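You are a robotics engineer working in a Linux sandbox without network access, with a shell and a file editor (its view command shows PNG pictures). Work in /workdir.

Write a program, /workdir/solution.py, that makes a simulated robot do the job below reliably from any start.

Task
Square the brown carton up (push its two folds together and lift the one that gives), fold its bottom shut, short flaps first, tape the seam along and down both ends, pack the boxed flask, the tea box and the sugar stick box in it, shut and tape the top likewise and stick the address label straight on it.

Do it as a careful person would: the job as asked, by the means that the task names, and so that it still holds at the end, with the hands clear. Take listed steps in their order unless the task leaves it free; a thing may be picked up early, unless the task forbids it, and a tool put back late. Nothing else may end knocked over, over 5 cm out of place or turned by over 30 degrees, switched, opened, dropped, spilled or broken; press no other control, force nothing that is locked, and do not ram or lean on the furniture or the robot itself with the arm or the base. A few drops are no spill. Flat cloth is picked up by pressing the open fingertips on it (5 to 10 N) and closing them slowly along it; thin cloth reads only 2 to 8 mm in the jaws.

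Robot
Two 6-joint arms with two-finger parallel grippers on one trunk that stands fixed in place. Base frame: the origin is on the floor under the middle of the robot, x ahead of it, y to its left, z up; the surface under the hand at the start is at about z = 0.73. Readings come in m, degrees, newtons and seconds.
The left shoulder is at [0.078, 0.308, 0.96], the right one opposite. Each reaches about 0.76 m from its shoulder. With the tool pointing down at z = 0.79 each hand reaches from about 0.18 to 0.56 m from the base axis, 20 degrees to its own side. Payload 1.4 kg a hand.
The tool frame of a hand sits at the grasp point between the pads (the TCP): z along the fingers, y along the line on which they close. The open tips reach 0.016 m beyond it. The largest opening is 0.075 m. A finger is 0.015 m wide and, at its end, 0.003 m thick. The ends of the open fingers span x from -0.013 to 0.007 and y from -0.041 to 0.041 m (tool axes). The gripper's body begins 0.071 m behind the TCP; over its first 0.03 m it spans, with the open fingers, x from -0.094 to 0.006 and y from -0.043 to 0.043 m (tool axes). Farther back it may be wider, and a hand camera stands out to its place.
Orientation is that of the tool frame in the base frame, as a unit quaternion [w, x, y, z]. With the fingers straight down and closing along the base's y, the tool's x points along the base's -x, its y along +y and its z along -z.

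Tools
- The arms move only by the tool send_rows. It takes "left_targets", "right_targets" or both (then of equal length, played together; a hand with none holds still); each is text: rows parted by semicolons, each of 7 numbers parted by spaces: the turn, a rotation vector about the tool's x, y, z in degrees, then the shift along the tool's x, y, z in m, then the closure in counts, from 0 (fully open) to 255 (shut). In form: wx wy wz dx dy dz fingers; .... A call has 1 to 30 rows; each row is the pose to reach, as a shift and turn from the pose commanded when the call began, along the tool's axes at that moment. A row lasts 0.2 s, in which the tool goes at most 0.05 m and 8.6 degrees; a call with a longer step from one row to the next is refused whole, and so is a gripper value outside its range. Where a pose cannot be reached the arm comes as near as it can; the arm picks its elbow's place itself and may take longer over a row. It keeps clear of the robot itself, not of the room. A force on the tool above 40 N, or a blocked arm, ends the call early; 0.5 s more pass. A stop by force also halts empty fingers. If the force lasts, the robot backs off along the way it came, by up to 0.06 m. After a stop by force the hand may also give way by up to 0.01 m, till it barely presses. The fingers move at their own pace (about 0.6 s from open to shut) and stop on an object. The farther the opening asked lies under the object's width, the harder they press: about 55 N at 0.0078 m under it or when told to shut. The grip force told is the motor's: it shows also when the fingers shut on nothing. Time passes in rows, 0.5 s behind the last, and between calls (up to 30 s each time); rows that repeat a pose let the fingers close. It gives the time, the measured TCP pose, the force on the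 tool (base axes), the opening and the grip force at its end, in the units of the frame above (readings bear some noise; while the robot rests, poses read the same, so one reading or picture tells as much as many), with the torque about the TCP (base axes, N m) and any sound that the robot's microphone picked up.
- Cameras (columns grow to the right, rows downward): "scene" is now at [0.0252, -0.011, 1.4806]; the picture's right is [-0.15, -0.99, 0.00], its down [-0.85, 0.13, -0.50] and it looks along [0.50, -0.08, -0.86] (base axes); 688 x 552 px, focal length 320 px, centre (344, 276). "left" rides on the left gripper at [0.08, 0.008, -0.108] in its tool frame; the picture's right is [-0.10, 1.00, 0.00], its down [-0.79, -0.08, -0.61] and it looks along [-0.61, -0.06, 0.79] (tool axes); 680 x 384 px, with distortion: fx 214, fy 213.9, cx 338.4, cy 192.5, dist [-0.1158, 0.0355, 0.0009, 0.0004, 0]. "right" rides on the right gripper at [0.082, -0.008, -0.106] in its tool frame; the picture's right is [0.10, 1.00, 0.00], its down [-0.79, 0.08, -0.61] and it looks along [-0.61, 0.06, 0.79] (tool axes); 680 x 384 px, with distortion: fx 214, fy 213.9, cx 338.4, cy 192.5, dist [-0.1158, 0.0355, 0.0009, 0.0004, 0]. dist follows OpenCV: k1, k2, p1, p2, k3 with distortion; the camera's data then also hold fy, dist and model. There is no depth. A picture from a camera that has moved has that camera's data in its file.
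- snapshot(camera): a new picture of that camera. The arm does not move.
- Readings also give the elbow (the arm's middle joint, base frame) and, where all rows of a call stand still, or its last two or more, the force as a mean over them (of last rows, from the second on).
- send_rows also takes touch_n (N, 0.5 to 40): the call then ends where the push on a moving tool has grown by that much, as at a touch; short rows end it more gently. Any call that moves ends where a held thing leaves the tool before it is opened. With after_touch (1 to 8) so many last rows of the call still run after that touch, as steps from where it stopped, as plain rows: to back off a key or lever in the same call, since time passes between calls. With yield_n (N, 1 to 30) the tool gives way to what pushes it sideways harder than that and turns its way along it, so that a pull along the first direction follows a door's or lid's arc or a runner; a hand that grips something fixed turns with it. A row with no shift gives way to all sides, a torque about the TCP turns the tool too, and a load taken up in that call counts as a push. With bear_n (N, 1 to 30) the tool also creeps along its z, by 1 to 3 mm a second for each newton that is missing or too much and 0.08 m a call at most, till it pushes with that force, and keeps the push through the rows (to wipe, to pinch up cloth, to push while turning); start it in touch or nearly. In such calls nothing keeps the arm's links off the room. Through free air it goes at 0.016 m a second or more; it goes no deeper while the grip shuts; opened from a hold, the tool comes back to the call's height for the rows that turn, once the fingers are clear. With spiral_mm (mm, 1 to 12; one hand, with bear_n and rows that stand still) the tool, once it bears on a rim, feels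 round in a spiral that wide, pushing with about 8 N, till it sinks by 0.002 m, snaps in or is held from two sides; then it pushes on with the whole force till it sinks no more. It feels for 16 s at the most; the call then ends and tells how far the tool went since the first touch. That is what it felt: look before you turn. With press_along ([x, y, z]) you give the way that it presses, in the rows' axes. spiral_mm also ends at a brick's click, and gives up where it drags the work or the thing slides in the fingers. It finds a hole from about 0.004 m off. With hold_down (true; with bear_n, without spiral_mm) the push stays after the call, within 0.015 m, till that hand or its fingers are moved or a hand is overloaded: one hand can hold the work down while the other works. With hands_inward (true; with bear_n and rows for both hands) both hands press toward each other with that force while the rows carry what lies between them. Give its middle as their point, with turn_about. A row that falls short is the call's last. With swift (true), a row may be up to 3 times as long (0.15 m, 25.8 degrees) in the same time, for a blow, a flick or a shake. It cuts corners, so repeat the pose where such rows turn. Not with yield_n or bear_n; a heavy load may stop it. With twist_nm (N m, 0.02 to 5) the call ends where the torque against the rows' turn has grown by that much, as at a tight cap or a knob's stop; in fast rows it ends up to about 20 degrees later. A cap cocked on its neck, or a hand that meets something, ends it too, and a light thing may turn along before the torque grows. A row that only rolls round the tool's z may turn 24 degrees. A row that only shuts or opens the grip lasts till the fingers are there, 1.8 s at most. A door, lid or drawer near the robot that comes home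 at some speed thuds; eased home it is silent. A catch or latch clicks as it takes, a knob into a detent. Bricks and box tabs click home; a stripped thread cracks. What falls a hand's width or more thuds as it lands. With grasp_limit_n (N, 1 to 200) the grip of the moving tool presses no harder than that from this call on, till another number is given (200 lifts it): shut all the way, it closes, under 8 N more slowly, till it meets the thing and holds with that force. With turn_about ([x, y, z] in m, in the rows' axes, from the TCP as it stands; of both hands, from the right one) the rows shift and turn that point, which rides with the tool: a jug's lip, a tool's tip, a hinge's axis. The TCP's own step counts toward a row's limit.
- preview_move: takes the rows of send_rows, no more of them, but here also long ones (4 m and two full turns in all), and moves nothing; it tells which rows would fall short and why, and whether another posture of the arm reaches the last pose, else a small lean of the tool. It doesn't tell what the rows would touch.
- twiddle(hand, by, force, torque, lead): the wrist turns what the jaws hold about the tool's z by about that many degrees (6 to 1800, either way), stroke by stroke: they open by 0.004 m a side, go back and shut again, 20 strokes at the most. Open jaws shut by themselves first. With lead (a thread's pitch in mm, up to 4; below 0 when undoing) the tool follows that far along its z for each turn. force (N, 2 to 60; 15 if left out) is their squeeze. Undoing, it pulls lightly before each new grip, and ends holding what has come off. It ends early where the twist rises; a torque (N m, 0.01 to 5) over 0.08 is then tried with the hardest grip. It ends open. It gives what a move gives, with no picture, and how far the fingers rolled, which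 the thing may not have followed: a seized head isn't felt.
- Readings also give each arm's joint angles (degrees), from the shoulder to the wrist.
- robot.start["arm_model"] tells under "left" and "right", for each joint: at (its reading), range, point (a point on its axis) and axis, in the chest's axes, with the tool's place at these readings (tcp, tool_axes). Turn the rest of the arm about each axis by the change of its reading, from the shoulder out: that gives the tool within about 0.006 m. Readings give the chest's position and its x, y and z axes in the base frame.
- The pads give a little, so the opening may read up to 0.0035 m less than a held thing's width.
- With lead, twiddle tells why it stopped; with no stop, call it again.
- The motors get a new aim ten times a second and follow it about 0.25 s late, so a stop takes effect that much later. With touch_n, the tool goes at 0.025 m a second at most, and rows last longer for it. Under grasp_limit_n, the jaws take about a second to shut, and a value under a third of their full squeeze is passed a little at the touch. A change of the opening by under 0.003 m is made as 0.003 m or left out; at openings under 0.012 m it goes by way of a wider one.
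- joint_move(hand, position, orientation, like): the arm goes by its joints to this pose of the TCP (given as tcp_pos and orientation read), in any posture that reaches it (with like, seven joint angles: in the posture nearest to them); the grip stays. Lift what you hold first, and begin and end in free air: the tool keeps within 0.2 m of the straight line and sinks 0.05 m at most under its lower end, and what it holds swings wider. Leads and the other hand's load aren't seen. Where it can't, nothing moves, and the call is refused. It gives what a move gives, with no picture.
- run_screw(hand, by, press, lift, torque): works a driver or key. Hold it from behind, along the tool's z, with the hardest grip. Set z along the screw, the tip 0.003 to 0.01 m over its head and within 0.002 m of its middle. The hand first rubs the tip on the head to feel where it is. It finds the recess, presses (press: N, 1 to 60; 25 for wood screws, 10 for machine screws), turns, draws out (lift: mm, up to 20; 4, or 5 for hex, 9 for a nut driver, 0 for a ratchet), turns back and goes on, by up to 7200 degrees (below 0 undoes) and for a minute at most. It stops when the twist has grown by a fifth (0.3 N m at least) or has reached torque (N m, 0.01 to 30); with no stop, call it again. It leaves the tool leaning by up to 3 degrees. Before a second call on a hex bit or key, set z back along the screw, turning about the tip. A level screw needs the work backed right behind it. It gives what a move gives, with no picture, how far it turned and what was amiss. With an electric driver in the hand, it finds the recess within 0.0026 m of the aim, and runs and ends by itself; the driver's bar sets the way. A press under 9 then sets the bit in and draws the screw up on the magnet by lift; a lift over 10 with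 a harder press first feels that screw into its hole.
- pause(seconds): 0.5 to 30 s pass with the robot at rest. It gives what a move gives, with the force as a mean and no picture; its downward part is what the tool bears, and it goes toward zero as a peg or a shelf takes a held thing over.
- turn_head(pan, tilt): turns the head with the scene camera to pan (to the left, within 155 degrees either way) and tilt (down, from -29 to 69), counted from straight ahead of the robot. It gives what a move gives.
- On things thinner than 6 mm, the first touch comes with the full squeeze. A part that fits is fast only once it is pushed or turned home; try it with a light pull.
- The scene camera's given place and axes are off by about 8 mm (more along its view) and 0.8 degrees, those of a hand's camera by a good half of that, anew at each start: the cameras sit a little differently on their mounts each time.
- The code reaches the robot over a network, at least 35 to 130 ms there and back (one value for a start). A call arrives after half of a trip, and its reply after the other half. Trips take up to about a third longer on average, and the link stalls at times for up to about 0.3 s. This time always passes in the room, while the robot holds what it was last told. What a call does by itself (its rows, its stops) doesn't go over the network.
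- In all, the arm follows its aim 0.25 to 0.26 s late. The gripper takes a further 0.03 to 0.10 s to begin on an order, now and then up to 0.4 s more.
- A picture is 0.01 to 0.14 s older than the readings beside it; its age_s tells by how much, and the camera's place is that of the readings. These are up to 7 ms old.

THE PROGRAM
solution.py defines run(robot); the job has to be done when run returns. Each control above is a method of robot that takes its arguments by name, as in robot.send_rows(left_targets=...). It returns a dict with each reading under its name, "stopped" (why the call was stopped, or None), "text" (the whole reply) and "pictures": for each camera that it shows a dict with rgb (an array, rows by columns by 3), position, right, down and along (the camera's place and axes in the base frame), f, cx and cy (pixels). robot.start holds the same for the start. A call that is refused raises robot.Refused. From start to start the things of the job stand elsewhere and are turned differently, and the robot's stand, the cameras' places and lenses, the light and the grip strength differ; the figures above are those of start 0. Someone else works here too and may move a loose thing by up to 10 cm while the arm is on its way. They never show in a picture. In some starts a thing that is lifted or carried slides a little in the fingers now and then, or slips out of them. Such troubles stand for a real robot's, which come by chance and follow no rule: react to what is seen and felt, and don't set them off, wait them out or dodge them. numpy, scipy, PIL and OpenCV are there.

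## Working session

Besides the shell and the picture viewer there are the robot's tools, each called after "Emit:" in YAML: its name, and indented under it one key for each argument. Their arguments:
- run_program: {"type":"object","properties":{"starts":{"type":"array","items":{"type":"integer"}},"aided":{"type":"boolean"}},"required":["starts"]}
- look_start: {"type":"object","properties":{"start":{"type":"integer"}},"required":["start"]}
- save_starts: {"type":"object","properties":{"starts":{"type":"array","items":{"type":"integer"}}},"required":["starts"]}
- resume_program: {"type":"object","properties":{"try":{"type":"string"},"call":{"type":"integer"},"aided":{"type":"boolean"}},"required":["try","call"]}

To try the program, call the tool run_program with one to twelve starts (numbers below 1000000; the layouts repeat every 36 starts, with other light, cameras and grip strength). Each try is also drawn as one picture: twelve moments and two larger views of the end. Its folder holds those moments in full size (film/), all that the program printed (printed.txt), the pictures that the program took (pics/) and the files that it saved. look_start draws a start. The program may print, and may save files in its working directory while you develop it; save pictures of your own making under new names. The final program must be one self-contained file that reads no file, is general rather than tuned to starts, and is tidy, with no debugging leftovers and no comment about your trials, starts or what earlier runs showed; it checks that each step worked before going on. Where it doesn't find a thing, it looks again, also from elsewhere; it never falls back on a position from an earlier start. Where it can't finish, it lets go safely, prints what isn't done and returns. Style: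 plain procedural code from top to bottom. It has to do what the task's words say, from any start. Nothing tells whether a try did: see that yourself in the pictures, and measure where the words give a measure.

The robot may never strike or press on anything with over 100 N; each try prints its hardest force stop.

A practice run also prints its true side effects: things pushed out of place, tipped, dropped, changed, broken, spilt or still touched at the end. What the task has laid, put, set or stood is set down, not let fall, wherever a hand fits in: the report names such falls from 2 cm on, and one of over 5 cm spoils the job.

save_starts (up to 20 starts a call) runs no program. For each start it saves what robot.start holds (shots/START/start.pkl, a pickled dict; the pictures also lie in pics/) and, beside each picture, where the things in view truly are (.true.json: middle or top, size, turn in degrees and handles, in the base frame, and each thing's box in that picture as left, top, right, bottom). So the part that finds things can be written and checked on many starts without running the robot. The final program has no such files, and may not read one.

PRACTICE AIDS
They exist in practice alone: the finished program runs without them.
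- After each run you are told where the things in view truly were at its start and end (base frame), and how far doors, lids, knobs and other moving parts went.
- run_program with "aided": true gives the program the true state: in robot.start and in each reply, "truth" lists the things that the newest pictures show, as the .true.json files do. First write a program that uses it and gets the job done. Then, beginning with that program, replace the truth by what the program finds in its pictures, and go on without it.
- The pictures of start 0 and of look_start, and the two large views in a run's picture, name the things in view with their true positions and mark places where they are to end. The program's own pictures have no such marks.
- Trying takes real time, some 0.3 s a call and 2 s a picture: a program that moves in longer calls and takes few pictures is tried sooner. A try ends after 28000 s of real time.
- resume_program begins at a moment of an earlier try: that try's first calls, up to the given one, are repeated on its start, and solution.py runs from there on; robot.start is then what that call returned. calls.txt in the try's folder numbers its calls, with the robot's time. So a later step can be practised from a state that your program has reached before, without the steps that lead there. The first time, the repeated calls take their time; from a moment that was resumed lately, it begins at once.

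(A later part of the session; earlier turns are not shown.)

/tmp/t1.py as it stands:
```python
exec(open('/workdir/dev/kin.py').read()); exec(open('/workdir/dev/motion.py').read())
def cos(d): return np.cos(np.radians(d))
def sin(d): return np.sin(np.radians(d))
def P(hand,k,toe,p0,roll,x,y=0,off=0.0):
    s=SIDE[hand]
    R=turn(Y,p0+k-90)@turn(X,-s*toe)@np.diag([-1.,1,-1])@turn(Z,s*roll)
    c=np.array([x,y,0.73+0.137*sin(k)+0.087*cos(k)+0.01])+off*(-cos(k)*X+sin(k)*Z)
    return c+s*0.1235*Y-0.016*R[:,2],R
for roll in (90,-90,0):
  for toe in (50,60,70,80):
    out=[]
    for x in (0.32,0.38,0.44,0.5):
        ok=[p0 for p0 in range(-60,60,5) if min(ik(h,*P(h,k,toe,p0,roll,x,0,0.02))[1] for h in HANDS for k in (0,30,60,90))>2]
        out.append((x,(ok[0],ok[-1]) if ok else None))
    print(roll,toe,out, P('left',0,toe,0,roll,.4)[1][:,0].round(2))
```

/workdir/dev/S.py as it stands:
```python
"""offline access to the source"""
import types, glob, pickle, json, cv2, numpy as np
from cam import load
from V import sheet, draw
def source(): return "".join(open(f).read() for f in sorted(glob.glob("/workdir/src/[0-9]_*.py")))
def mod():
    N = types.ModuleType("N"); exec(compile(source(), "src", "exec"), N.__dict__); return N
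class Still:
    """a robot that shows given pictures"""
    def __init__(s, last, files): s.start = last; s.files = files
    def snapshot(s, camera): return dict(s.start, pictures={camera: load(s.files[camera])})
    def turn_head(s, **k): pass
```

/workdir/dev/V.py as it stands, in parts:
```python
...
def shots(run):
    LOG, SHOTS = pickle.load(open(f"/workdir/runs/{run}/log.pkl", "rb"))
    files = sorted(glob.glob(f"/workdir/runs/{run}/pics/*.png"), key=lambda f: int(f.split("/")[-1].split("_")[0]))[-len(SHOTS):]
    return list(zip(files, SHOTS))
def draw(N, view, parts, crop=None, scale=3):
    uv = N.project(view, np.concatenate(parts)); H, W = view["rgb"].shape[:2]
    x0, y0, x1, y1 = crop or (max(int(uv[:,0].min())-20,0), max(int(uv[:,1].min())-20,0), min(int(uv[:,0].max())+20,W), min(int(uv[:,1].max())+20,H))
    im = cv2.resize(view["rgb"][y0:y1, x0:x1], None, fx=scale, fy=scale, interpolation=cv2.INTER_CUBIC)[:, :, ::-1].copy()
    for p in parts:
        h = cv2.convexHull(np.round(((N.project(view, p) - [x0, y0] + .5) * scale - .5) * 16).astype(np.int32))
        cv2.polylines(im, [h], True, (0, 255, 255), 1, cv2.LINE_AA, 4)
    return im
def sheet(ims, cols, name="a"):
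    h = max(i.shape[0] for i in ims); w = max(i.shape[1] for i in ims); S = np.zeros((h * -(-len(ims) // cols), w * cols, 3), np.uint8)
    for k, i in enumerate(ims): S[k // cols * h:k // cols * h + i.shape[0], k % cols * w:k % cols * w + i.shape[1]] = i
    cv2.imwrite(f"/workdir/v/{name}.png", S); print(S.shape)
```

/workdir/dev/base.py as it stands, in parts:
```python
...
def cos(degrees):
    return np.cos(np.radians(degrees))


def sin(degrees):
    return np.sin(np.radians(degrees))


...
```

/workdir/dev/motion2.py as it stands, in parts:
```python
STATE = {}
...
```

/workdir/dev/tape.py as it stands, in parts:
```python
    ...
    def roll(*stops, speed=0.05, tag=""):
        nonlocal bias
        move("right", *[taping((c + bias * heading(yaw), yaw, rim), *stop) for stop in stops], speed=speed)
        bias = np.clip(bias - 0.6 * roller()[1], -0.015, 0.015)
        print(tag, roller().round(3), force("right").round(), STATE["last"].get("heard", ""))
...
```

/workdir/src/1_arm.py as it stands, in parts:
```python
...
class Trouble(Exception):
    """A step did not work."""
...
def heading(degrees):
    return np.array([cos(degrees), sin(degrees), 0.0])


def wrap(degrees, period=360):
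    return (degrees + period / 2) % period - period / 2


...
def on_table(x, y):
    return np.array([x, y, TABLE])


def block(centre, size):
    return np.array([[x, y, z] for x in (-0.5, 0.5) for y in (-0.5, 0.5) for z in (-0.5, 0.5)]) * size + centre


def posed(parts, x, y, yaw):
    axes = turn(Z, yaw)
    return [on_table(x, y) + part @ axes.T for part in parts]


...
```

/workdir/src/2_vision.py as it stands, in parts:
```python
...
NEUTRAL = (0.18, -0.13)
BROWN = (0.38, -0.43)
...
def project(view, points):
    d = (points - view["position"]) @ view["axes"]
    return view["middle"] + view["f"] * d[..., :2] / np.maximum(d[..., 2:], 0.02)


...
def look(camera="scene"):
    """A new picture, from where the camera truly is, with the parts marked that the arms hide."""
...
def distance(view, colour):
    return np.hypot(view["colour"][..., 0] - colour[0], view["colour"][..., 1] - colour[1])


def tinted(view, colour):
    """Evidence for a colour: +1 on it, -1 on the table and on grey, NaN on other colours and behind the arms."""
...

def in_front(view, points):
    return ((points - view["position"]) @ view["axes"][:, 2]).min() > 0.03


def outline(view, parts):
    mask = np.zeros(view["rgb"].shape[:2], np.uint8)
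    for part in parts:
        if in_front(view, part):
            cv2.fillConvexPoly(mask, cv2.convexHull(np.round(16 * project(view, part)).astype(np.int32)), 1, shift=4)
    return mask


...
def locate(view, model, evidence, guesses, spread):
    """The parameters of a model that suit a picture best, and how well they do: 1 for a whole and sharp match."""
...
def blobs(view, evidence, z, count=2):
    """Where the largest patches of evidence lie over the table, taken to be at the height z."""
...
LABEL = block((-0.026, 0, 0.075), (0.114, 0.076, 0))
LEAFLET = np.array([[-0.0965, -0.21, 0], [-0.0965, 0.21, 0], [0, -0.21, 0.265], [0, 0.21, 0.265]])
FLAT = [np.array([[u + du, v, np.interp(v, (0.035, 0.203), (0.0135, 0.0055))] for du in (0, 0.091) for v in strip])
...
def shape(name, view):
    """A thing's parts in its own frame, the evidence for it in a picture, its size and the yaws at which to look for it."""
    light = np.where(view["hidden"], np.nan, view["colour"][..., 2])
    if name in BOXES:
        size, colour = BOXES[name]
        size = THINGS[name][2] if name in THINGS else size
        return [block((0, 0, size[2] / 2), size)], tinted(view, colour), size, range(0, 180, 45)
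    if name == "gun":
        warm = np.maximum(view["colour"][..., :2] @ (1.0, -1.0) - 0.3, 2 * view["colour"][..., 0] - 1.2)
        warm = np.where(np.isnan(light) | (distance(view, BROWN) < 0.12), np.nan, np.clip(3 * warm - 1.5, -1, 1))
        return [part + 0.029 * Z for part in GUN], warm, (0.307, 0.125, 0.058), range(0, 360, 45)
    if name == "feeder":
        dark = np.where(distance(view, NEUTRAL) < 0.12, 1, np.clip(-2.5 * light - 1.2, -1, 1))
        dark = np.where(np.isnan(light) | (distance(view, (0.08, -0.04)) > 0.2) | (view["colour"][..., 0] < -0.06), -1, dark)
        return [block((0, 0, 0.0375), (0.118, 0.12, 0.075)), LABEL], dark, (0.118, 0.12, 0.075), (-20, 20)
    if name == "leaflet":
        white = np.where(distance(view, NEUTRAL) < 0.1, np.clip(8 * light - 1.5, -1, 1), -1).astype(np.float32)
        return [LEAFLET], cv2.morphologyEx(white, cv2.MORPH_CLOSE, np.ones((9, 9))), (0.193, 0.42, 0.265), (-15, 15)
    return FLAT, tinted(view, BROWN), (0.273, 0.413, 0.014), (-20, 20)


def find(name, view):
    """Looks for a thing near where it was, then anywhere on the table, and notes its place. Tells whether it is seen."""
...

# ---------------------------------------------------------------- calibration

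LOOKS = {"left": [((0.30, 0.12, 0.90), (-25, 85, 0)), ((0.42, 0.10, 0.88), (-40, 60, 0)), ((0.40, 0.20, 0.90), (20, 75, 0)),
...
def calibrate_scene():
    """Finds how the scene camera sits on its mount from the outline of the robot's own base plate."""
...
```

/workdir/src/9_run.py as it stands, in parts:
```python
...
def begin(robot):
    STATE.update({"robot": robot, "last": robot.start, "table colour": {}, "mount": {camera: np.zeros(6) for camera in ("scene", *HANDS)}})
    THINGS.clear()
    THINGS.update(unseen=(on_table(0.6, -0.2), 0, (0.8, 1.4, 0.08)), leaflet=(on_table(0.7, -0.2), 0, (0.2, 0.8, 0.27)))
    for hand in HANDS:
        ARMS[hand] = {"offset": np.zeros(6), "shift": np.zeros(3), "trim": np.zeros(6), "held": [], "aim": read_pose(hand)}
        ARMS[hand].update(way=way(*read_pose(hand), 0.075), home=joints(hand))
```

```bash
cd /workdir/dev; for f in ex33 ex34 ex35 ex36 ex38 ex39 ex40 ex41; do echo "## $f"; grep -v '^$' $f.py; done; grep -n "stand(\|shift_item(\|drag(\|square2(\|shift_gun(" ex*.py | cut -c1-220; grep -n "def jump" -A22 motion2.py; cat ../runs/027_start22/printed.txt | cut -c1-220
```

```text
## ex33
def main(robot):
    c, yaw = box_frame(); print(c, yaw)
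    if MOCK: c, yaw = np.array([0.4631, -0.0938, 0.866]), 64
    goal = np.array([0.46, -0.11, 0])
    tumble(c, yaw - 90, goal, 0)
    print(TRUTH["brown carton"])
    jump("left", [0.3, 0.25, 1.0], tool(-20, 60))
    stand(goal + 0.007 * X, 0, np.array([0.43, -0.12, 0]), 5, 0.243, 10, 66)
    print(TRUTH["brown carton"])
## ex34
def main(robot):
    c, yaw = box_frame(); print(c, yaw)
    if MOCK: c, yaw = np.array([0.466, -0.107, 0.866]), 76
    def at(hand, toe, spin, width, gap, rise=0.0, f=0.0):
        side = SIDE[hand]
        a = yaw - 90
        t = side * heading(a + 90)
        R = turn(Z, a) @ turn(Y, 50 - 90) @ turn(X, -side * toe) @ np.diag([-1.0, 1, -1]) @ turn(Z, spin * side)
        tip = np.array([*c[:2], 0.865 + rise]) + (0.0905 + gap) * t
        return way(tip - R @ [-0.003, 0, 0.016], R, width, -f * t + 0.5 * Z * (rise > 0), tip)
    for hand in HANDS:
        jump(hand, *at(hand, 75, 0, 0, 0.04, 0.03))
    for toe, spin, width, f in ((84, 0, 0.05, 6), (84, 0, 0.0, 6), (75, -90, 0.05, 6), (65, 90, 0.05, 6), (65, -90, 0.05, 12)):
        follow({h: [at(h, toe, spin, width, 0.03), at(h, toe, spin, width, 0.012)] for h in HANDS}, speed=0.12, grasp_limit_n=200)
        follow({h: [at(h, toe, spin, width, 0, 0, f)] for h in HANDS}, speed=0.06)
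        follow({h: [at(h, toe, spin, width, 0, 0.025, f)] for h in HANDS}, speed=0.06); rep("lift %d %d %.2f %d" % (toe, spin, width, f)); truth()
        follow({h: [at(h, toe, spin, width, 0, -0.003, f), at(h, toe, spin, width, 0.03)] for h in HANDS}, speed=0.06)
## ex35
def main(robot):
    truth(); truth(); world()
    goal = np.array([0.467, -0.11, 0])
    obstacle("carton", goal - 0.042 * X, 0, 0.19, 0.177, 0.247)
    travel("left", way([0.3, 0.25, 1.0], tool(-20, 60)))
    stand(goal, -3, np.array([0.45, -0.12, 0]), 5, 0.243, 20, 66)
    print(TRUTH["brown carton"])
## ex36
def main(robot):
    truth(); truth()
    TRUTH.setdefault("boxed flask", {"centre": [0.392, 0.387, 0.757], "yaw": 174.0, "size": SIZES["boxed flask"]})
    world()
    goal = np.array([0.467, -0.11, 0])
    obstacle("carton", goal - 0.042 * X, 0, 0.19, 0.177, 0.247)
    travel("left", way([0.3, 0.3, 1.0], tool(0, 60)))
    stand(goal, -3, np.array([0.45, -0.05, 0]), -40, 0.243, 20, 66)
    c, yaw = upright_frame(); print(c, yaw)
    if MOCK: c, yaw = np.array([0.45, -0.05, 0]), 50
    obstacle("carton", c, yaw, 0.18, 0.25, 0.19)
    travel("right", way([0.3, -0.42, 1.0], tool(-20, 60)))
    for name, ahead, s, n0, n1, tilt in (("boxed flask", 0, 0.02, 0.03, 0.052, 22), ("tea box", 0.02, 0.0, -0.02, 0.005, 12), ("sugar stick box", 0.0, 0.05, -0.052, -0.052, -22)):
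        t = TRUTH[name]
        take_box("left", name, np.array(t["centre"]), (t["yaw"] + 135) % 180 - 135, 62, ahead)
        if not MOCK: c, yaw = upright_frame(); print(c, yaw)
        obstacle("carton", c, yaw, 0.18, 0.25, 0.19)
        pack_box(name, c, yaw, 62, ahead, s, n0, n1, tilt)
    travel("left", way([0.3, 0.3, 1.0], tool(0, 60))); truth()
## ex38
def main(robot):
    c, yaw = upright_frame(); print(c, yaw)
    world()
    for name in SIZES: WORLD.pop(name, None)
    box = (c, yaw, 0.835)
    obstacle("carton", c, yaw, 0.18, 0.25, 0.11)
    assume("left", straddle(box, 0.004, 15))
    for attempt in range(3):
        try:
            take_gun(*gun_truth())
            travel("right", taping(box, -0.18, -0.03, 0))
            break
        except Slipped:
            HELD["right"] = np.zeros((0, 4))
            move("left", straddle(box, 0.004, 15))
            travel("right", way([0.3, -0.42, 1.0], tool(-20, 60)))
    tape(box)
    if not MOCK: c, yaw = upright_frame(); print(c, yaw)
    obstacle("carton", c, yaw, 0.18, 0.25, 0.11)
    lay_gun([0.40, -0.55], 65)
    HELD["right"] = np.zeros((0, 4))
    truth()
    box = (c, yaw, 0.835)
    travel("left", way(c + 0.2 * heading(yaw + 90) + 0.06 * Z, tool(yaw - 90, 45), 0.075)); truth("left")
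    travel("right", way(c - 0.17 * heading(yaw + 90) - 0.05 * heading(yaw) + 0.06 * Z, tool(yaw + 30, 70), 0.075)); truth("right")
    L = TRUTH["address label"]; print(L)
    travel("left", way(np.array(L["centre"]) - 0.11 * heading(L["yaw"] + 90) + 0.03 * Z, tool(L["yaw"] + 90, 40), 0.075)); truth("left")
## ex39
def main(robot):
    c, yaw = upright_frame(); print(c, yaw)
    world()
    for name in SIZES: WORLD.pop(name, None)
    obstacle("carton", c, yaw, 0.18, 0.25, 0.11)
    travel("right", way([0.3, -0.42, 1.0], tool(-20, 60)))
    L = TRUTH["address label"]; a = L["yaw"] + 90
    take_label(np.array(L["centre"]) - 0.057 * heading(a), a)
    over = np.array([*c[:2], 0.92]) + 0.045 * heading(yaw + 90) + 0.043 * heading(yaw)
    move("left", label_way(over, yaw - 90, 12, 0), speed=0.12); rep("over", ["left"]); truth(); truth("left"); print(TRUTH["address label"])
    travel("right", way(c - 0.12 * heading(yaw) + 0.13 * Z, tool(yaw - 10, 75), 0.075)); truth("right")
## ex40
def main(robot):
    c, yaw = np.array([0.4656, -0.1199, 0.782]), 56
    obstacle("carton", c, yaw, 0.18, 0.25, 0.11)
    stick_label((c, yaw, 0.835))
    travel("right", way([0.3, -0.42, 1.0], tool(-20, 60)))
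    travel("left", way([0.3, 0.3, 1.0], tool(0, 60))); truth(); truth(); print(TRUTH["address label"])
## ex41
def main(robot):
    robot.turn_head(pan=-10, tilt=58)
    WORLD["all"] = (np.array([0.6, 0, 0.73]), np.eye(3), np.array([0.4, 0.8, 0.08]))
    WORLD["leaf"] = (np.array([0.85, -0.2, 0.73]), np.eye(3), np.array([0.25, 0.3, 0.28]))
    for hand in HANDS:
        travel(hand, way([0.2, 0.56 * SIDE[hand], 1.02], tool(45 * SIDE[hand], 70), 0.075))
    truth(show=False); truth(show=False)
    box = (np.array([0.43, -0.12, 0]), 5, 0.86)
    b2 = (box[0], 55, 0.86)
    left = [way([0.3, 0.1, 0.88], tool(-30, 85)), way([0.42, 0.1, 0.87], tool(-40, 60)), way([0.42, 0.2, 0.87], tool(30, 70)), rolled(box, 1, 0, 0, 0, 0), rolled(box, 1, 60, 0, 0, 0), rolled(box, -1, 60, 0, 0, 0), way([0.45, 0.15, 0.88], tool(0, 25, 90))]
    right = [way([0.3, -0.3, 0.88], tool(20, 85)), way([0.42, -0.25, 0.87], tool(5, 55)), way([0.4, -0.5, 0.87], tool(20, 65)), at_box("right", box, 0.12, 0, 0, 38, 3, -90), way([0.45, -0.28, 0.87], tool(55, 46)), way([0.42, -0.22, 0.9], tool(20, 30, -90)), way([0.45, -0.3, 0.9], tool(-30, 70))]
    for a, b in zip(left, right):
        travel("left", way(*a[:2], 0.075)); travel("right", way(*b[:2], 0.075))
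        truth(show=False); truth("left", False); truth("right", False)
ex11.py:7:    stand(c, yaw + 90, np.array([0.42, -0.10]), 0)
ex13.py:20:    stand(c, yaw + 90, np.array([0.43, -0.15]), 0)
ex14.py:7:    stand(c, yaw + 90, np.array([0.45, -0.12]), 48)
ex19.py:10:    shift_gun(p, a, [0.40, -0.55], 65)
ex21.py:11:    shift_gun(p, a, [0.40, -0.55], 65)
ex25.py:11:    shift_gun(p, a, [0.40, -0.55], 65)
ex26.py:10:    shift_gun(p, a, [0.40, -0.55], 65)
ex32.py:9:    drag(c, yaw, goal, 5, 0.921)
ex33.py:10:    stand(goal + 0.007 * X, 0, np.array([0.43, -0.12, 0]), 5, 0.243, 10, 66)
ex35.py:8:    stand(goal, -3, np.array([0.45, -0.12, 0]), 5, 0.243, 20, 66)
ex36.py:10:    stand(goal, -3, np.array([0.45, -0.05, 0]), -40, 0.243, 20, 66)
55:def jump(hand, p, R, *rest):
56-    STATE["last"] = STATE["robot"].joint_move(hand=hand, position=[float(v) for v in p], orientation=matrix_quat(R))
57-    STATE["aim"][hand] = (np.array(p, float), R)
58-    STATE["way"][hand] = way(p, R, STATE["way"][hand][2])
59-    STATE["trim"][hand] = np.zeros(6)
60-
61-
62-def trim(hand, gain=1.0):
63-    """Aim further by what the joints lag behind the wanted pose."""
64-    lag = ik(hand, *STATE["way"][hand][:2])[0] - ik(hand, *pose(hand))[0]
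65-    STATE["trim"][hand] = np.clip(STATE["trim"][hand] + gain * lag, -TRIM, TRIM)
66-
67-
68-def untrim(*hands):
69-    for hand in hands:
70-        STATE["trim"][hand] = np.zeros(6)
71-
72-
73-def follow(paths, speed=0.2, spin=40.0, **options):
74-    """paths: for each hand a list of ways; the lists are played together."""
75-    rows = {hand: [] for hand in paths}
76-    now = {hand: STATE["way"][hand] for hand in paths}
77-    aim = {hand: STATE["aim"][hand] for hand in paths}
   T: lw=2 ([0.413, -0.108, 0.732], -82.0, 0)
touch t=52.7 | l p=[0.39,0.036,0.746] e=[3,-3,12] r=[-1.6,-0.8,-0.8] F=[-5,6,10] o=0.0000 | r p=[0.456,-0.42,0.747] e=[1,-1,5] r=[-0.2,-0.3,-0.2] F=[-1,1,1] o=0.0000
push t=54.7 | l p=[0.392,0.03,0.747] e=[12,11,8] r=[-0.2,-1.7,2.0] F=[-3,8,6] o=0.0000 | r p=[0.449,-0.393,0.747] e=[12,-26,1] r=[-4.0,-2.8,-0.3] F=[1,-5,1] o=0.0000
tilt t=57.7 | r p=[0.44,-0.328,0.95] e=[4,-19,6] r=[-4.1,-0.9,-1.0] F=[-3,-4,0] o=0.0000
   T: lw=2 ([0.409, -0.086, 0.791], -83.0, 30)
f 12 0.399 [ 2. -9.  4.]
f 16 0.398 [  3. -11.   6.]
f 19 0.397 [  3. -14.   8.]
f 22 0.396 [  3. -16.  10.]
f 25 0.395 [  2. -18.  11.]
f 28 0.394 [  2. -20.  12.]
f 31 0.393 [  2. -24.  13.]
   T: lw=78 ([0.409, -0.103, 0.732], -83.0, 0)
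   T: lw=92 ([0.409, -0.104, 0.732], -83.0, 0)
   T: lw=106 ([0.409, -0.104, 0.732], -82.0, 0)
   T: lw=105 ([0.409, -0.104, 0.732], -82.0, 0)
   T: lw=114 ([0.409, -0.102, 0.732], -82.0, 0)
   T: lw=123 ([0.409, -0.101, 0.732], -82.0, 0)
   T: lw=133 ([0.409, -0.101, 0.732], -82.0, 0)
   T: lw=135 ([0.409, -0.101, 0.732], -82.0, 0)
   T: lw=91 ([0.409, -0.101, 0.732], -82.0, 0)
   T: lw=83 ([0.409, -0.101, 0.732], -82.0, 0)
```

View /workdir/runs/080_start22/film.png

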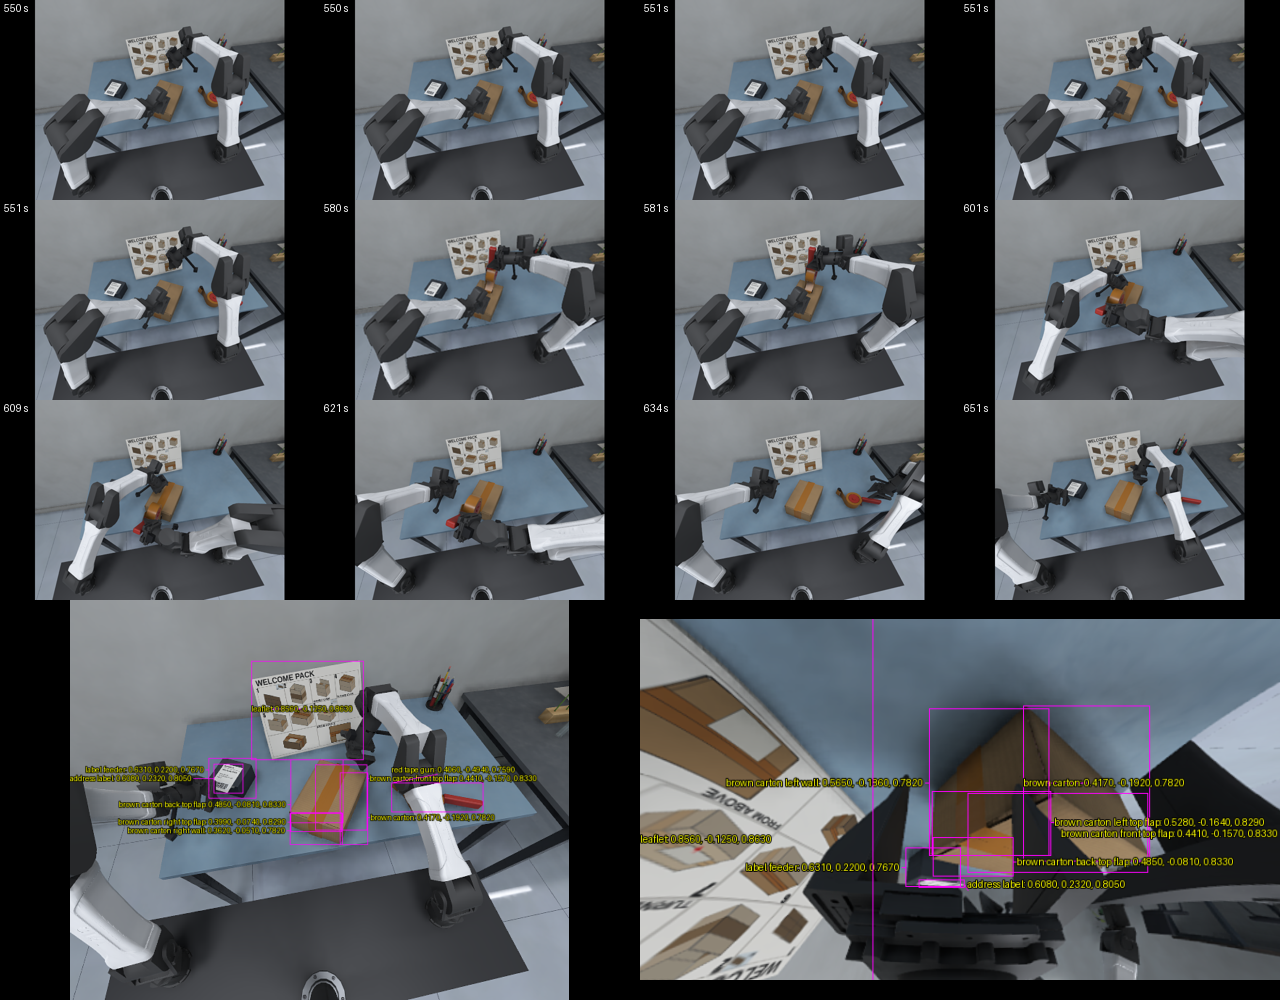

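```bash
cd /workdir && python3 - <<'E'
import re
p='src/2_vision.py'; s=open(p).read()
s=s.replace('''        return [block((0, 0, size[2] / 2), size)], tinted(view, colour), size, range(0, 180, 45)
''','''        return [block((0, 0, size[2] / 2), size)], without_print(tinted(view, colour), 7), size, range(0, 180, 45)
''')
s=s.replace('''        white = np.where(distance(view, NEUTRAL) < 0.1, np.clip(8 * light - 1.5, -1, 1), -1).astype(np.float32)
        return [LEAFLET], cv2.morphologyEx(white, cv2.MORPH_CLOSE, np.ones((9, 9))), (0.193, 0.42, 0.265), (-15, 15)
''','''        white = np.where(distance(view, NEUTRAL) < 0.1, np.clip(8 * light - 1.5, -1, 1), -1)
        return [LEAFLET], without_print(np.where(np.isnan(light), np.nan, white), 31), (0.193, 0.42, 0.265), (-15, 15)
''')
s=s.replace('''def in_front(view, points):''','''def without_print(evidence, width):
    """Evidence with its holes of up to this width left out."""
    filled = cv2.morphologyEx(cv2.morphologyEx((evidence > 0).astype(np.uint8), cv2.MORPH_OPEN, np.ones((2, 2))), cv2.MORPH_CLOSE, np.ones((width, width)))
    return np.where((cv2.erode(filled, np.ones((5, 5))) > 0) & ~(evidence > 0.5), 0.5, evidence)


def in_front(view, points):''')
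open(p,'w').write(s)
E
cd dev; python3 t1.py runs; python3 t1.py $(seq 0 35) | cut -c1-200
```

```text
083_start0 [0.253 0.351]  flas 0.65 (0,0,0) tea 0.79 (2,3,1) suga 0.80 (3,0,0) flat 0.94 (0,-2,1) gun 0.84 (3,0,2) feed 0.80 (11,1,0) leaf 0.60 (71,-2,0) 0.9s
083_start3 [0.25  0.397]  flas 0.76 (-2,0,0) tea 0.78 (-2,1,0) suga 0.82 (-1,0,0) flat 0.90 (-6,1,0) gun 0.84 (1,4,0) feed 0.78 (-5,-1,2) leaf 0.67 (50,1,-1) 0.9s
083_start9 [0.301 0.501]  flas 0.67 (2,3,0) tea 0.74 (3,4,1) suga 0.79 (5,3,-1) flat 0.93 (0,0,0) gun 0.83 (6,-1,0) feed 0.81 (7,1,2) leaf 0.38 0.7s
083_start19 [0.252 0.3  ]  flas 0.71 (0,0,-1) tea 0.79 (0,1,0) suga 0.83 (1,-2,0) flat 0.94 (-2,-1,0) gun 0.84 (3,1,0) feed 0.82 (6,3,-1) leaf 0.63 (63,-7,-1) 0.9s
083_start27 [0.297 0.448]  flas 0.72 (-2,3,0) tea 0.78 (-2,2,1) suga 0.83 (1,1,0) flat 0.89 (-3,0,0) gun 0.84 (1,3,1) feed 0.81 (-5,0,2) leaf 0.70 (4,2,1) 0.8s
084_start22 [0.297 0.449]  flas 0.74 (-2,1,0) tea 0.77 (-2,1,-1) suga 0.82 (-1,0,0) flat 0.88 (-5,0,0) gun 0.84 (-1,6,0) feed 0.79 (-6,0,1) leaf 0.64 0.8s
(684, 1512, 3)
0 [0.252 0.352]  flas 0.65 (0,1,0) tea 0.79 (2,4,1) suga 0.79 (4,0,0) flat 0.93 gun 0.90 feed 0.80 (12,1,0) leaf 0.56 0.9s
1 [0.251 0.448]  flas 0.81 (-2,1,0) tea 0.82 (-1,0,1) suga 0.82 (-1,1,0) flat 0.87 gun 0.87 feed 0.80 leaf 0.61 1.0s
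2 the base plate isn't seen
3 [0.249 0.397]  flas 0.76 (-2,0,0) tea 0.76 (-2,0,0) suga 0.83 (-2,-1,-1) flat 0.90 (-5,1,0) gun 0.84 feed 0.77 leaf 0.62 0.8s
4 [0.204 0.348]  flas 0.71 (-2,0,1) tea 0.81 (-2,0,0) suga 0.81 (0,-1,0) flat 0.94 gun 0.85 feed 0.82 leaf 0.33 0.8s
5 [0.297 0.4  ]  flas 0.70 (-1,1,0) tea 0.14 suga 0.82 (0,1,0) flat 0.92 gun 0.00 feed 0.36 leaf 0.61 0.7s
6 [0.343 0.446]  flas 0.79 (-5,0,0) tea 0.81 (-7,-1,0) suga 0.83 (-5,0,0) flat 0.91 (-8,1,0) gun 0.15 feed 0.80 leaf 0.36 0.7s
7 [0.299 0.45 ]  flas 0.68 (-1,2,0) tea 0.76 (-1,2,0) suga 0.81 (1,0,1) flat 0.87 (-3,0,0) gun 0.00 feed 0.78 leaf 0.59 0.7s
8 [0.347 0.45 ]  flas 0.74 (-1,1,0) tea 0.79 (-1,1,0) suga 0.81 (3,2,0) flat 0.91 gun 0.00 feed 0.34 leaf 0.67 0.7s
9 [0.3   0.501]  flas 0.65 (2,2,0) tea 0.00 suga 0.79 (5,1,0) flat 0.91 gun 0.00 feed 0.40 leaf 0.02 0.7s
10 [0.203 0.351]  flas 0.65 (-1,2,1) tea 0.75 (1,3,1) suga 0.80 (1,0,-1) flat 0.80 (-2,0,0) gun 0.84 feed 0.07 leaf 0.00 0.7s
11 [0.201 0.045]  flas 0.00 tea 0.09 suga 0.17 flat 0.91 gun 0.92 feed 0.47 leaf 0.61 (56,10,1) 0.9s
12 [0.252 0.348]  flas 0.70 (-1,2,0) tea 0.80 (-1,1,-1) suga 0.84 (-2,2,0) flat 0.94 (-3,1,1) gun 0.86 feed 0.00 leaf 0.60 0.8s
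13 [0.203 0.35 ]  flas 0.67 (-1,1,0) tea 0.82 (0,1,-1) suga 0.82 (2,1,0) flat 0.92 (-2,-1,0) gun 0.83 feed 0.00 leaf 0.52 0.8s
14 [0.252 0.499]  flas 0.83 (0,-1,-1) tea 0.81 (0,1,-1) suga 0.82 (0,-2,-1) flat 0.89 gun 0.00 feed 0.21 leaf 0.49 0.8s
15 [0.299 0.35 ]  flas 0.64 (-2,1,0) tea 0.76 (1,1,1) suga 0.83 (0,-1,1) flat 0.86 (-4,0,0) gun 0.86 feed 0.80 leaf 0.26 0.8s
16 [0.252 0.399]  flas 0.84 (0,2,1) tea 0.78 (-2,3,0) suga 0.82 (0,2,0) flat 0.91 gun 0.86 feed 0.00 leaf 0.62 0.9s
17 [0.299 0.401]  flas 0.78 (0,1,0) tea 0.00 suga 0.82 (2,2,0) flat 0.94 gun 0.91 feed 0.15 leaf 0.54 0.9s
18 [0.298 0.402]  flas 0.78 (0,1,-1) tea 0.00 suga 0.82 (3,-1,0) flat 0.93 gun 0.80 feed 0.64 (11,0,-2) leaf 0.52 0.8s
19 [0.253 0.301]  flas 0.73 (0,0,-1) tea 0.80 (1,2,0) suga 0.84 (2,-2,1) flat 0.93 (-2,-1,0) gun 0.89 feed 0.16 leaf 0.43 0.9s
20 [0.344 0.398]  flas 0.82 (-2,1,0) tea 0.79 (-3,2,1) suga 0.84 (-1,0,0) flat 0.93 gun 0.91 feed 0.80 leaf 0.67 1.0s
21 [0.343 0.349]  flas 0.73 (-1,-1,0) tea 0.79 (1,-1,0) suga 0.77 (0,-1,1) flat 0.87 (-5,-1,0) gun 0.85 feed 0.72 leaf 0.70 0.8s
22 [0.298 0.449]  flas 0.75 (-3,1,0) tea 0.77 (-2,1,-1) suga 0.82 (-2,0,0) flat 0.86 (-5,0,0) gun 0.86 feed 0.80 leaf 0.41 1.1s
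23 [0.298 0.498]  flas 0.69 (-1,2,0) tea 0.00 suga 0.83 (0,1,-2) flat 0.87 (-3,-1,0) gun 0.13 feed 0.76 (-1,-3,3) leaf 0.57 0.8s
24 [0.253 0.452]  flas 0.85 (-1,2,0) tea 0.84 (1,3,0) suga 0.83 (2,3,0) flat 0.94 (-1,0,0) gun 0.87 feed 0.81 leaf 0.54 0.9s
25 [0.204 0.499]  flas 0.78 (-1,2,-1) tea 0.76 (1,1,1) suga 0.83 (1,0,0) flat 0.93 (-3,-1,0) gun 0.90 (3,-6,-1) feed 0.78 (0,0,0) leaf 0.54 1.0s
26 [0.251 0.45 ]  flas 0.68 (-1,1,-1) tea 0.75 (1,2,0) suga 0.80 (2,0,-1) flat 0.92 (-2,-2,0) gun 0.06 feed 0.06 leaf 0.63 0.7s
27 [0.297 0.447]  flas 0.71 (-2,2,0) tea 0.77 (-3,1,1) suga 0.83 (0,0,1) flat 0.92 (-4,-2,0) gun 0.00 feed 0.80 leaf 0.63 0.8s
28 [0.345 0.348]  flas 0.68 (-1,0,1) tea 0.76 (-1,1,1) suga 0.79 (-1,-1,1) flat 0.92 gun 0.00 feed 0.80 leaf 0.67 0.8s
29 [0.251 0.398]  flas 0.81 (-2,1,0) tea 0.81 (-1,1,0) suga 0.76 (2,2,0) flat 0.92 (-4,0,0) gun 0.87 feed 0.72 leaf 0.60 0.9s
30 [0.296 0.298]  flas 0.82 (-3,1,0) tea 0.81 (-3,1,0) suga 0.81 (-2,0,1) flat 0.93 (-5,2,0) gun 0.86 feed 0.78 leaf 0.61 0.9s
31 [0.252 0.35 ]  flas 0.80 (0,2,1) tea 0.81 (0,3,0) suga 0.80 (0,2,1) flat 0.92 gun 0.00 feed 0.78 leaf 0.62 0.8s
32 [0.297 0.299]  flas 0.71 (0,2,1) tea 0.75 (1,1,-1) suga 0.83 (2,2,-1) flat 0.93 (-2,0,0) gun 0.00 feed 0.81 (2,2,1) leaf 0.51 0.7s
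33 [0.297 0.349]  flas 0.69 (-2,1,0) tea 0.76 (-1,1,2) suga 0.83 (-2,0,0) flat 0.86 (-5,1,0) gun 0.90 feed 0.79 (-5,1,2) leaf 0.54 0.8s
34 [0.251 0.448]  flas 0.84 (-3,1,0) tea 0.77 (-5,2,1) suga 0.83 (-2,2,0) flat 0.92 (-5,0,0) gun 0.00 feed 0.79 leaf 0.63 0.7s
35 [0.296 0.347]  flas 0.77 (-3,0,0) tea 0.79 (-3,0,-1) suga 0.84 (-2,0,0) flat 0.90 gun 0.00 feed 0.77 leaf 0.66 0.8s
(1026, 1512, 3)
```

```bash
cd /workdir/dev; python3 t1.py runs >/dev/null; python3 - <<'E'
from S import *
from V import shots
N=mod(); ims=[]
for run in('083_start0','083_start3','083_start9','083_start19','083_start27','084_start22'):
    S=shots(run); N.begin(Still(S[1][1][1],{"scene":S[1][0]})); N.calibrate_scene(); N.THINGS.clear(); v=N.look()
    parts,ev,_,_=N.shape("leaflet",v); N.find("leaflet",v)
    e=np.dstack([np.nan_to_num(ev*127+128,nan=255),np.nan_to_num(ev*127+128,nan=0),np.nan_to_num(ev*127+128,nan=0)]).astype(np.uint8)
    t=N.THINGS.get("leaflet",(np.array([.8,-.2,0]),0,0)); P=N.posed(parts,*t[0][:2],t[1])
    ims+=[draw(N,v,P,(250,20,560,240),1.2),draw(N,dict(v,rgb=e),P,(250,20,560,240),1.2)]
sheet(ims,4)
E
```

```text
(792, 1488, 3)
```

View /workdir/v/a.png

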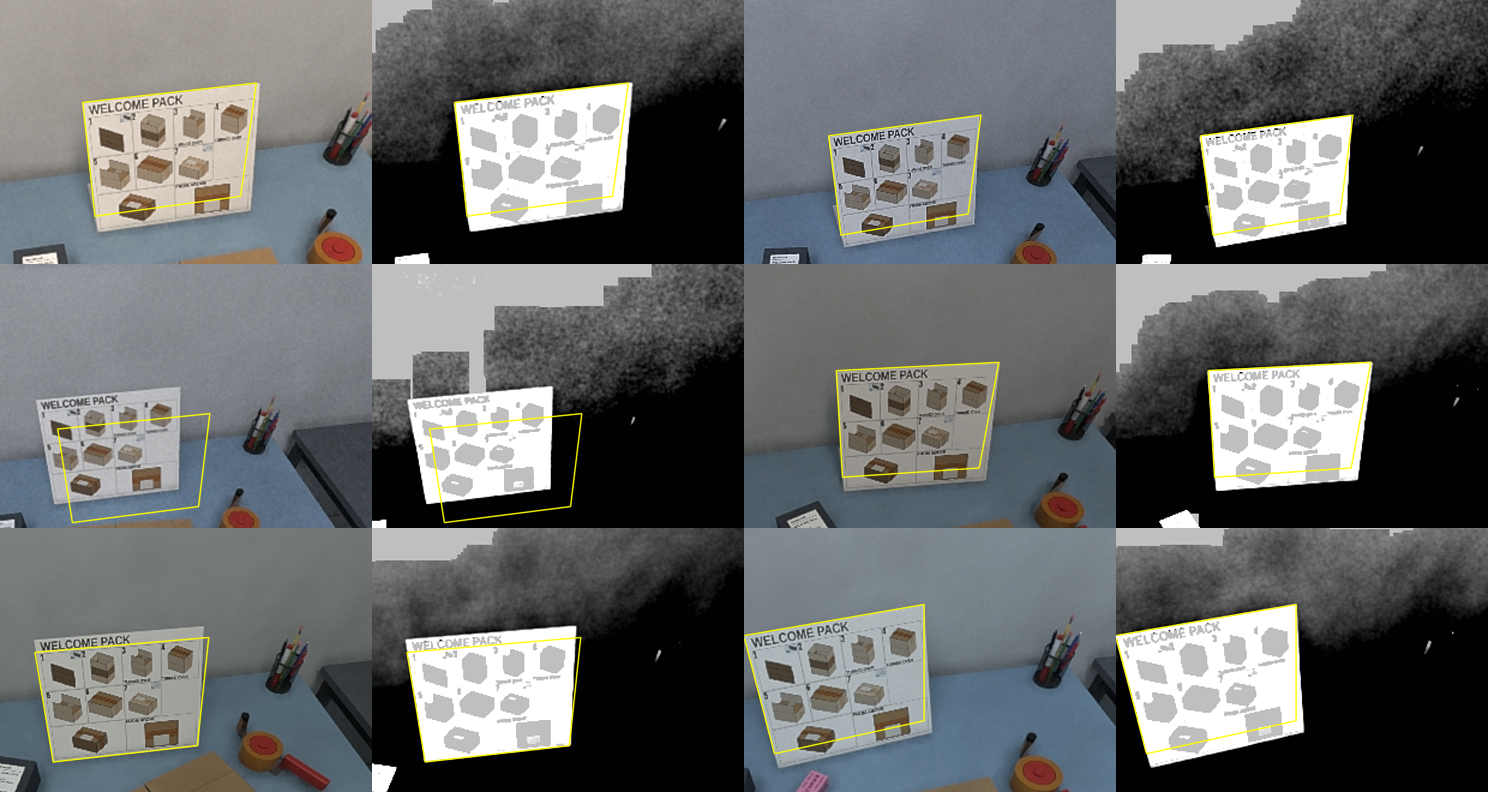

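```bash
cd /workdir && python3 - <<'E'
p='src/2_vision.py'; s=open(p).read()
s=s.replace("[0, -0.21, 0.265], [0, 0.21, 0.265]]","[0.06, -0.21, 0.265], [0.06, 0.21, 0.265]]")
s=s.replace('''        white = np.where(distance(view, NEUTRAL) < 0.1, np.clip(8 * light - 1.5, -1, 1), -1)
''','''        white = np.where(distance(view, NEUTRAL) < 0.1, np.clip(8 * light - 2.4, -1, 1), -1)
''')
open(p,'w').write(s)
E
cd dev; python3 t1.py runs | sed 's/ .*leaf/ leaf/'; python3 t1.py $(seq 0 35) | sed 's/ .*leaf//;s/ [0-9.]*s$//' | tr '\n' ';'; python3 - <<'E'
from S import *
from V import shots
N=mod(); ims=[]
for run in('083_start0','083_start3','083_start9','083_start19','083_start27','084_start22'):
    S=shots(run); N.begin(Still(S[1][1][1],{"scene":S[1][0]})); N.calibrate_scene(); N.THINGS.clear(); v=N.look()
    l=v["colour"][...,2]; n=N.distance(v,N.NEUTRAL)<.1; N.find("leaflet",v); t=N.THINGS["leaflet"]
    m=N.outline(v,N.posed([N.LEAFLET],*t[0][:2],t[1]))>0; r=(cv2.dilate(m.astype(np.uint8),np.ones((60,60)))>0)&~(cv2.dilate(m.astype(np.uint8),np.ones((9,9)))>0)
    print(np.percentile(l[m&n],[25,50,75]).round(2),np.percentile(l[r&n],[50,90,99]).round(2))
E
```

```text
083_start0 leaf 0.81 (9,-4,-1) 0.9s
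083_start3 leaf 0.81 (-5,0,0) 0.8s
083_start9 leaf 0.85 (13,-1,-1) 0.8s
083_start19 leaf 0.84 (3,-3,-2) 0.8s
083_start27 leaf 0.85 (-3,1,0) 0.8s
084_start22 leaf 0.84 0.9s
(684, 1512, 3)
0 0.79;1 0.78;2 the base plate isn't seen;3 0.43;4 0.78;5 0.76;6 0.79;7 0.75;8 0.80;9 0.78;10 0.80;11 0.66 (-6,-3,0);12 0.71;13 0.81;14 0.76;15 0.85;16 0.79;17 0.71;18 0.77;19 0.81;20 0.81;21 0.76;22 0.82;23 0.70;24 0.00;25 0.77;26 0.81;27 0.79;28 0.74;29 0.79;30 0.76;31 0.73;32 0.81;33 0.76;34 0.74;35 0.80;(1026, 1512, 3);[0.33 0.4  0.43] [0.12 0.14 0.15]
[0.33 0.41 0.44] [0.11 0.14 0.15]
[0.36 0.43 0.46] [0.15 0.18 0.2 ]
[0.36 0.43 0.46] [0.12 0.15 0.6 ]
[0.37 0.44 0.47] [0.12 0.14 0.43]
[0.35 0.42 0.45] [0.13 0.16 0.17]
```

```bash
cd /workdir && python3 - <<'E'
p='src/2_vision.py'; s=open(p).read()
s=s.replace('''# ---------------------------------------------------------------- calibration
''','''# ---------------------------------------------------------------- the carton

# A standing carton's yaw points to its far long wall; a lying one's along its flaps, from the near ones to the far ones.
RIM = {"bottom up": 0.187, "upright": 0.105}
LYING = {"lying": (0.273, 0.247, 0.177), "on end": (0.193, 0.177, 0.247)}
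FLAP = 0.085
OPEN, SHUT = (0, 0, 0, 0), (90, 90, 90, 90)


def carton_parts(form, shear, folds):
    """The walls and the upper flaps (left, near, right, far), which are folded inward by these angles."""
    if form in LYING:
        walls = block((0, 0, LYING[form][2] / 2), LYING[form])
        return [walls + np.outer(walls[:, 2], sin(shear) * Y + (cos(shear) - 1) * Z)]
    rim = np.array([[x, y + x * sin(shear), RIM[form]] for x, y in ((0.0885, 0.1235), (-0.0885, 0.1235), (-0.0885, -0.1235), (0.0885, -0.1235))])
    parts = [np.vstack([rim, rim * [1, 1, 0]])]
    for a, b, fold in zip(rim, np.roll(rim, -1, axis=0), folds):
        edge = FLAP * (cos(fold) * Z + sin(fold) * np.cross(Z, b - a) / np.linalg.norm(b - a))
        parts.append(np.array([a, b, a + edge, b + edge]))
    return parts


def note_carton(form, centre, yaw, folds=OPEN):
    size = LYING[form] if form in LYING else (0.177, 0.247, RIM[form] + 0.004 + FLAP * cos(min(*folds, 90)))
    THINGS["carton"] = (on_table(*centre[:2]), yaw, size)
    STATE.update(form=form, folds=np.array(folds, float))


def match_carton(view, form, places, folds):
    """How well a carton of this form, near one of the places, suits a picture, and its x, y, yaw, shear and folds."""
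    x, match = locate(view, lambda x: posed(carton_parts(form, x[3], x[4:]), *x[:3]), tinted(view, BROWN),
                      [(*place, 0, *folds) for place in places], (0.02, 0.02, 12, 6, 12, 12, 12, 12))
    return match, x


def find_carton():
    """Looks where the carton should be, then wider, and notes how it stands. Returns its middle, its yaw and its shear."""
    form, folds, (centre, yaw, size) = STATE["form"], STATE["folds"], THINGS["carton"]
    for wide in (False, True):
        view = look()
        places = [(*centre[:2], yaw)]
        if wide:
            places += [(*spot, yaw + more) for spot in blobs(view, tinted(view, BROWN), TABLE + size[2] / 2, 1) for more in (-30, 0, 30)]
        match, x = match_carton(view, form, places, folds)
        STATE.setdefault("match", {})["carton"] = match
        if match > 0.7:
            note_carton(form, x[:2], x[2], x[4:])
            return on_table(*x[:2]), x[2], x[3]
    raise Trouble("the carton isn't seen " + form)


# ---------------------------------------------------------------- calibration
''')
open(p,'w').write(s)
E
cat > dev/t2.py <<'E'
from S import *
from V import shots
import sys,time
N=mod(); ims=[]; rng=np.random.default_rng(0)
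S=shots('084_start22'); N.begin(Still(S[1][1][1],{"scene":S[1][0]})); N.calibrate_scene(); mount=N.STATE["mount"]["scene"]; tc=dict(N.STATE["table colour"]); edges=N.STATE["edges"]
for arg in sys.argv[1:]:
    run,_,ks=arg.partition(":"); S=[s for s in shots(run+"_start22")]; T={}
    ks=[int(k)%len(S) for k in ks.split(",")] if ks else range(len(S))
    for k,(f,(cam,last,seen)) in enumerate(S):
        T.update(seen)
        if k not in ks or cam!="scene" or "brown carton" not in T: continue
        N.begin(Still(last,{"scene":f})); N.STATE["mount"]["scene"]=mount; N.STATE["table colour"]=dict(tc); N.STATE["edges"]=edges
        c=T["brown carton"]; m=np.array(c["centre"]); b=np.array(T["back wall"]["centre"]); z=m[2]; th=T["left wall"].get("now",90)
        form="lying" if z<.74 else "upright" if z<.79 else "on end" if z<.858 else "bottom up"
        if form=="lying": mid=m; yaw=c["yaw"]+90; folds=N.OPEN
        elif form=="on end": mid=(m+b)/2; d=b-m; yaw=N.wrap(np.degrees(np.arctan2(d[1],d[0]))+90,180); mid=mid-0.0425*N.heading(yaw); folds=N.OPEN
        else:
            mid=(m+b)/2; yaw=(c["yaw"]+90+60)%180-60; folds=np.zeros(4); w="top" if form=="upright" else "bottom"
            for n in("front","back","left","right"):
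                t=T.get("%s %s flap"%(n,w))
                if t:
                    wall=T.get(n+" wall",c); d=np.array(wall["centre"])-mid
                    folds[(3 if d@N.heading(yaw)>0 else 1) if n in("front","back") else (0 if d@N.heading(yaw+90)>0 else 2)]=t["now"]
        N.note_carton(form,mid[:2]+rng.normal(size=2)*.01,yaw+rng.normal()*5,folds+rng.normal(size=4)*5); t=time.time()
        try: cc,y,sh=N.find_carton()
        except N.Trouble as e: print(run,k,form,e,N.STATE["match"]); cc,y,sh=mid,yaw,0
        print(run,k,form,"m%.2f"%N.STATE["match"]["carton"],((cc-mid)[:2]*1000).round(),round(y-yaw,1),"shear",round(sh),th-90,N.STATE["folds"].round() if form in N.RIM else "",np.round(folds) if form in N.RIM else "","%.1fs"%(time.time()-t))
        v=N.look(); w=dict(v,rgb=np.where(v["hidden"][...,None],v["rgb"]//2+np.uint8([60,0,0]),v["rgb"]))
        u=N.project(v,np.r_[mid[:2],.83]).astype(int); ims.append(draw(N,w,N.posed(N.carton_parts(form,sh,N.STATE["folds"]),*cc[:2],y),(u[0]-90,u[1]-90,u[0]+90,u[1]+90),1.6))
sheet(ims[:20],5)
E
cd dev; python3 t2.py 027:-1 032:-1 039:-1 050:-1,-2,-4 062:-1,-3 069:-1 075:0,-1 076:-1 077:5,7,9,11,-3,-1 080:6,-5
```

```text
027 11 lying m0.84 [-2. -2.] -0.3 shear -5 -6.799999999999997   0.1s
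032 7 bottom up m0.84 [ 3. -2.] 1.1 shear -9 -8.799999999999997 [ 1. 18.  2.  6.] [ 0.  0. -0.  1.] 0.2s
039 8 bottom up m0.82 [ 2. -0.] 1.7 shear -2 -2.4000000000000057 [ 66.  -3.  80. -38.] [68. -1. 74. -1.] 0.1s
050 10 bottom up m0.92 [-1.  0.] 0.3 shear -1 0.20000000000000284 [90. 45. 86. 86.] [90. 40. 90. 90.] 0.1s
050 12 bottom up m0.91 [-1.  1.] 0.1 shear 0 0.20000000000000284 [90. 80. 92. 91.] [89. 75. 89. 85.] 0.1s
062 11 bottom up m0.77 [-6. -1.] 1.1 shear -3 -1.0999999999999943 [94. 96. 43. 93.] [90. 90.  0. 89.] 0.1s
062 13 bottom up the carton isn't seen bottom up {'carton': np.float32(0.5871937)}
062 13 bottom up m0.59 [0. 0.] 0.0 shear 0 -2.299999999999997 [88. 98. 10. 98.] [90. 90.  0. 89.] 0.5s
069 3 bottom up m0.88 [-1. -0.] 0.7 shear -5 -2.0 [89. 93. 41. 92.] [90. 90.  0. 90.] 0.1s
075 0 on end m0.79 [ 4. -0.] -0.8 shear -1 -2.0   0.1s
075 4 upright m0.86 [ 1. -2.] -0.0 shear 3 -2.0 [8. 2. 4. 2.] [0. 0. 1. 0.] 0.1s
076 37 upright the carton isn't seen upright {'carton': np.float32(0.6645587)}
076 37 upright m0.66 [0. 0.] 0.0 shear 0 -2.0 [-4.  8. -8. -3.] [-1. -1. -2.  0.] 0.5s
077 5 upright m0.79 [-0.  3.] -0.1 shear 3 -2.0 [62. -1. 59.  3.] [61. -1. 60.  0.] 0.2s
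077 7 upright m0.79 [-0.  3.] -0.2 shear 3 -2.0 [68. -1. 69.  3.] [61. -1. 60.  0.] 0.2s
077 9 upright m0.86 [-2. -2.] 0.1 shear -3 -2.0 [102.  -1.  98.  51.] [101.  -1.  98.  54.] 0.2s
077 11 upright m0.87 [-3.  1.] 0.8 shear 0 -2.0999999999999943 [ 92. -11.  90.  71.] [ 89. -11.  88.  71.] 0.1s
077 22 upright m0.89 [ 2. -4.] 0.6 shear -4 -2.0999999999999943 [ 79.  81. 104.  91.] [90. 72. 90. 90.] 0.1s
077 24 upright m0.87 [-6.  3.] -0.4 shear 3 -2.0999999999999943 [86. 94. 93. 90.] [90. 90. 90. 89.] 0.1s
080 6 upright m0.88 [-11.   6.] 1.2 shear 6 -2.0999999999999943 [108.  90. 101.  86.] [90. 90. 90. 90.] 0.1s
080 8 upright m0.90 [-7.  4.] -0.7 shear 3 -2.0999999999999943 [81. 89. 90. 87.] [90. 90. 90. 90.] 0.2s
(1152, 1440, 3)
```

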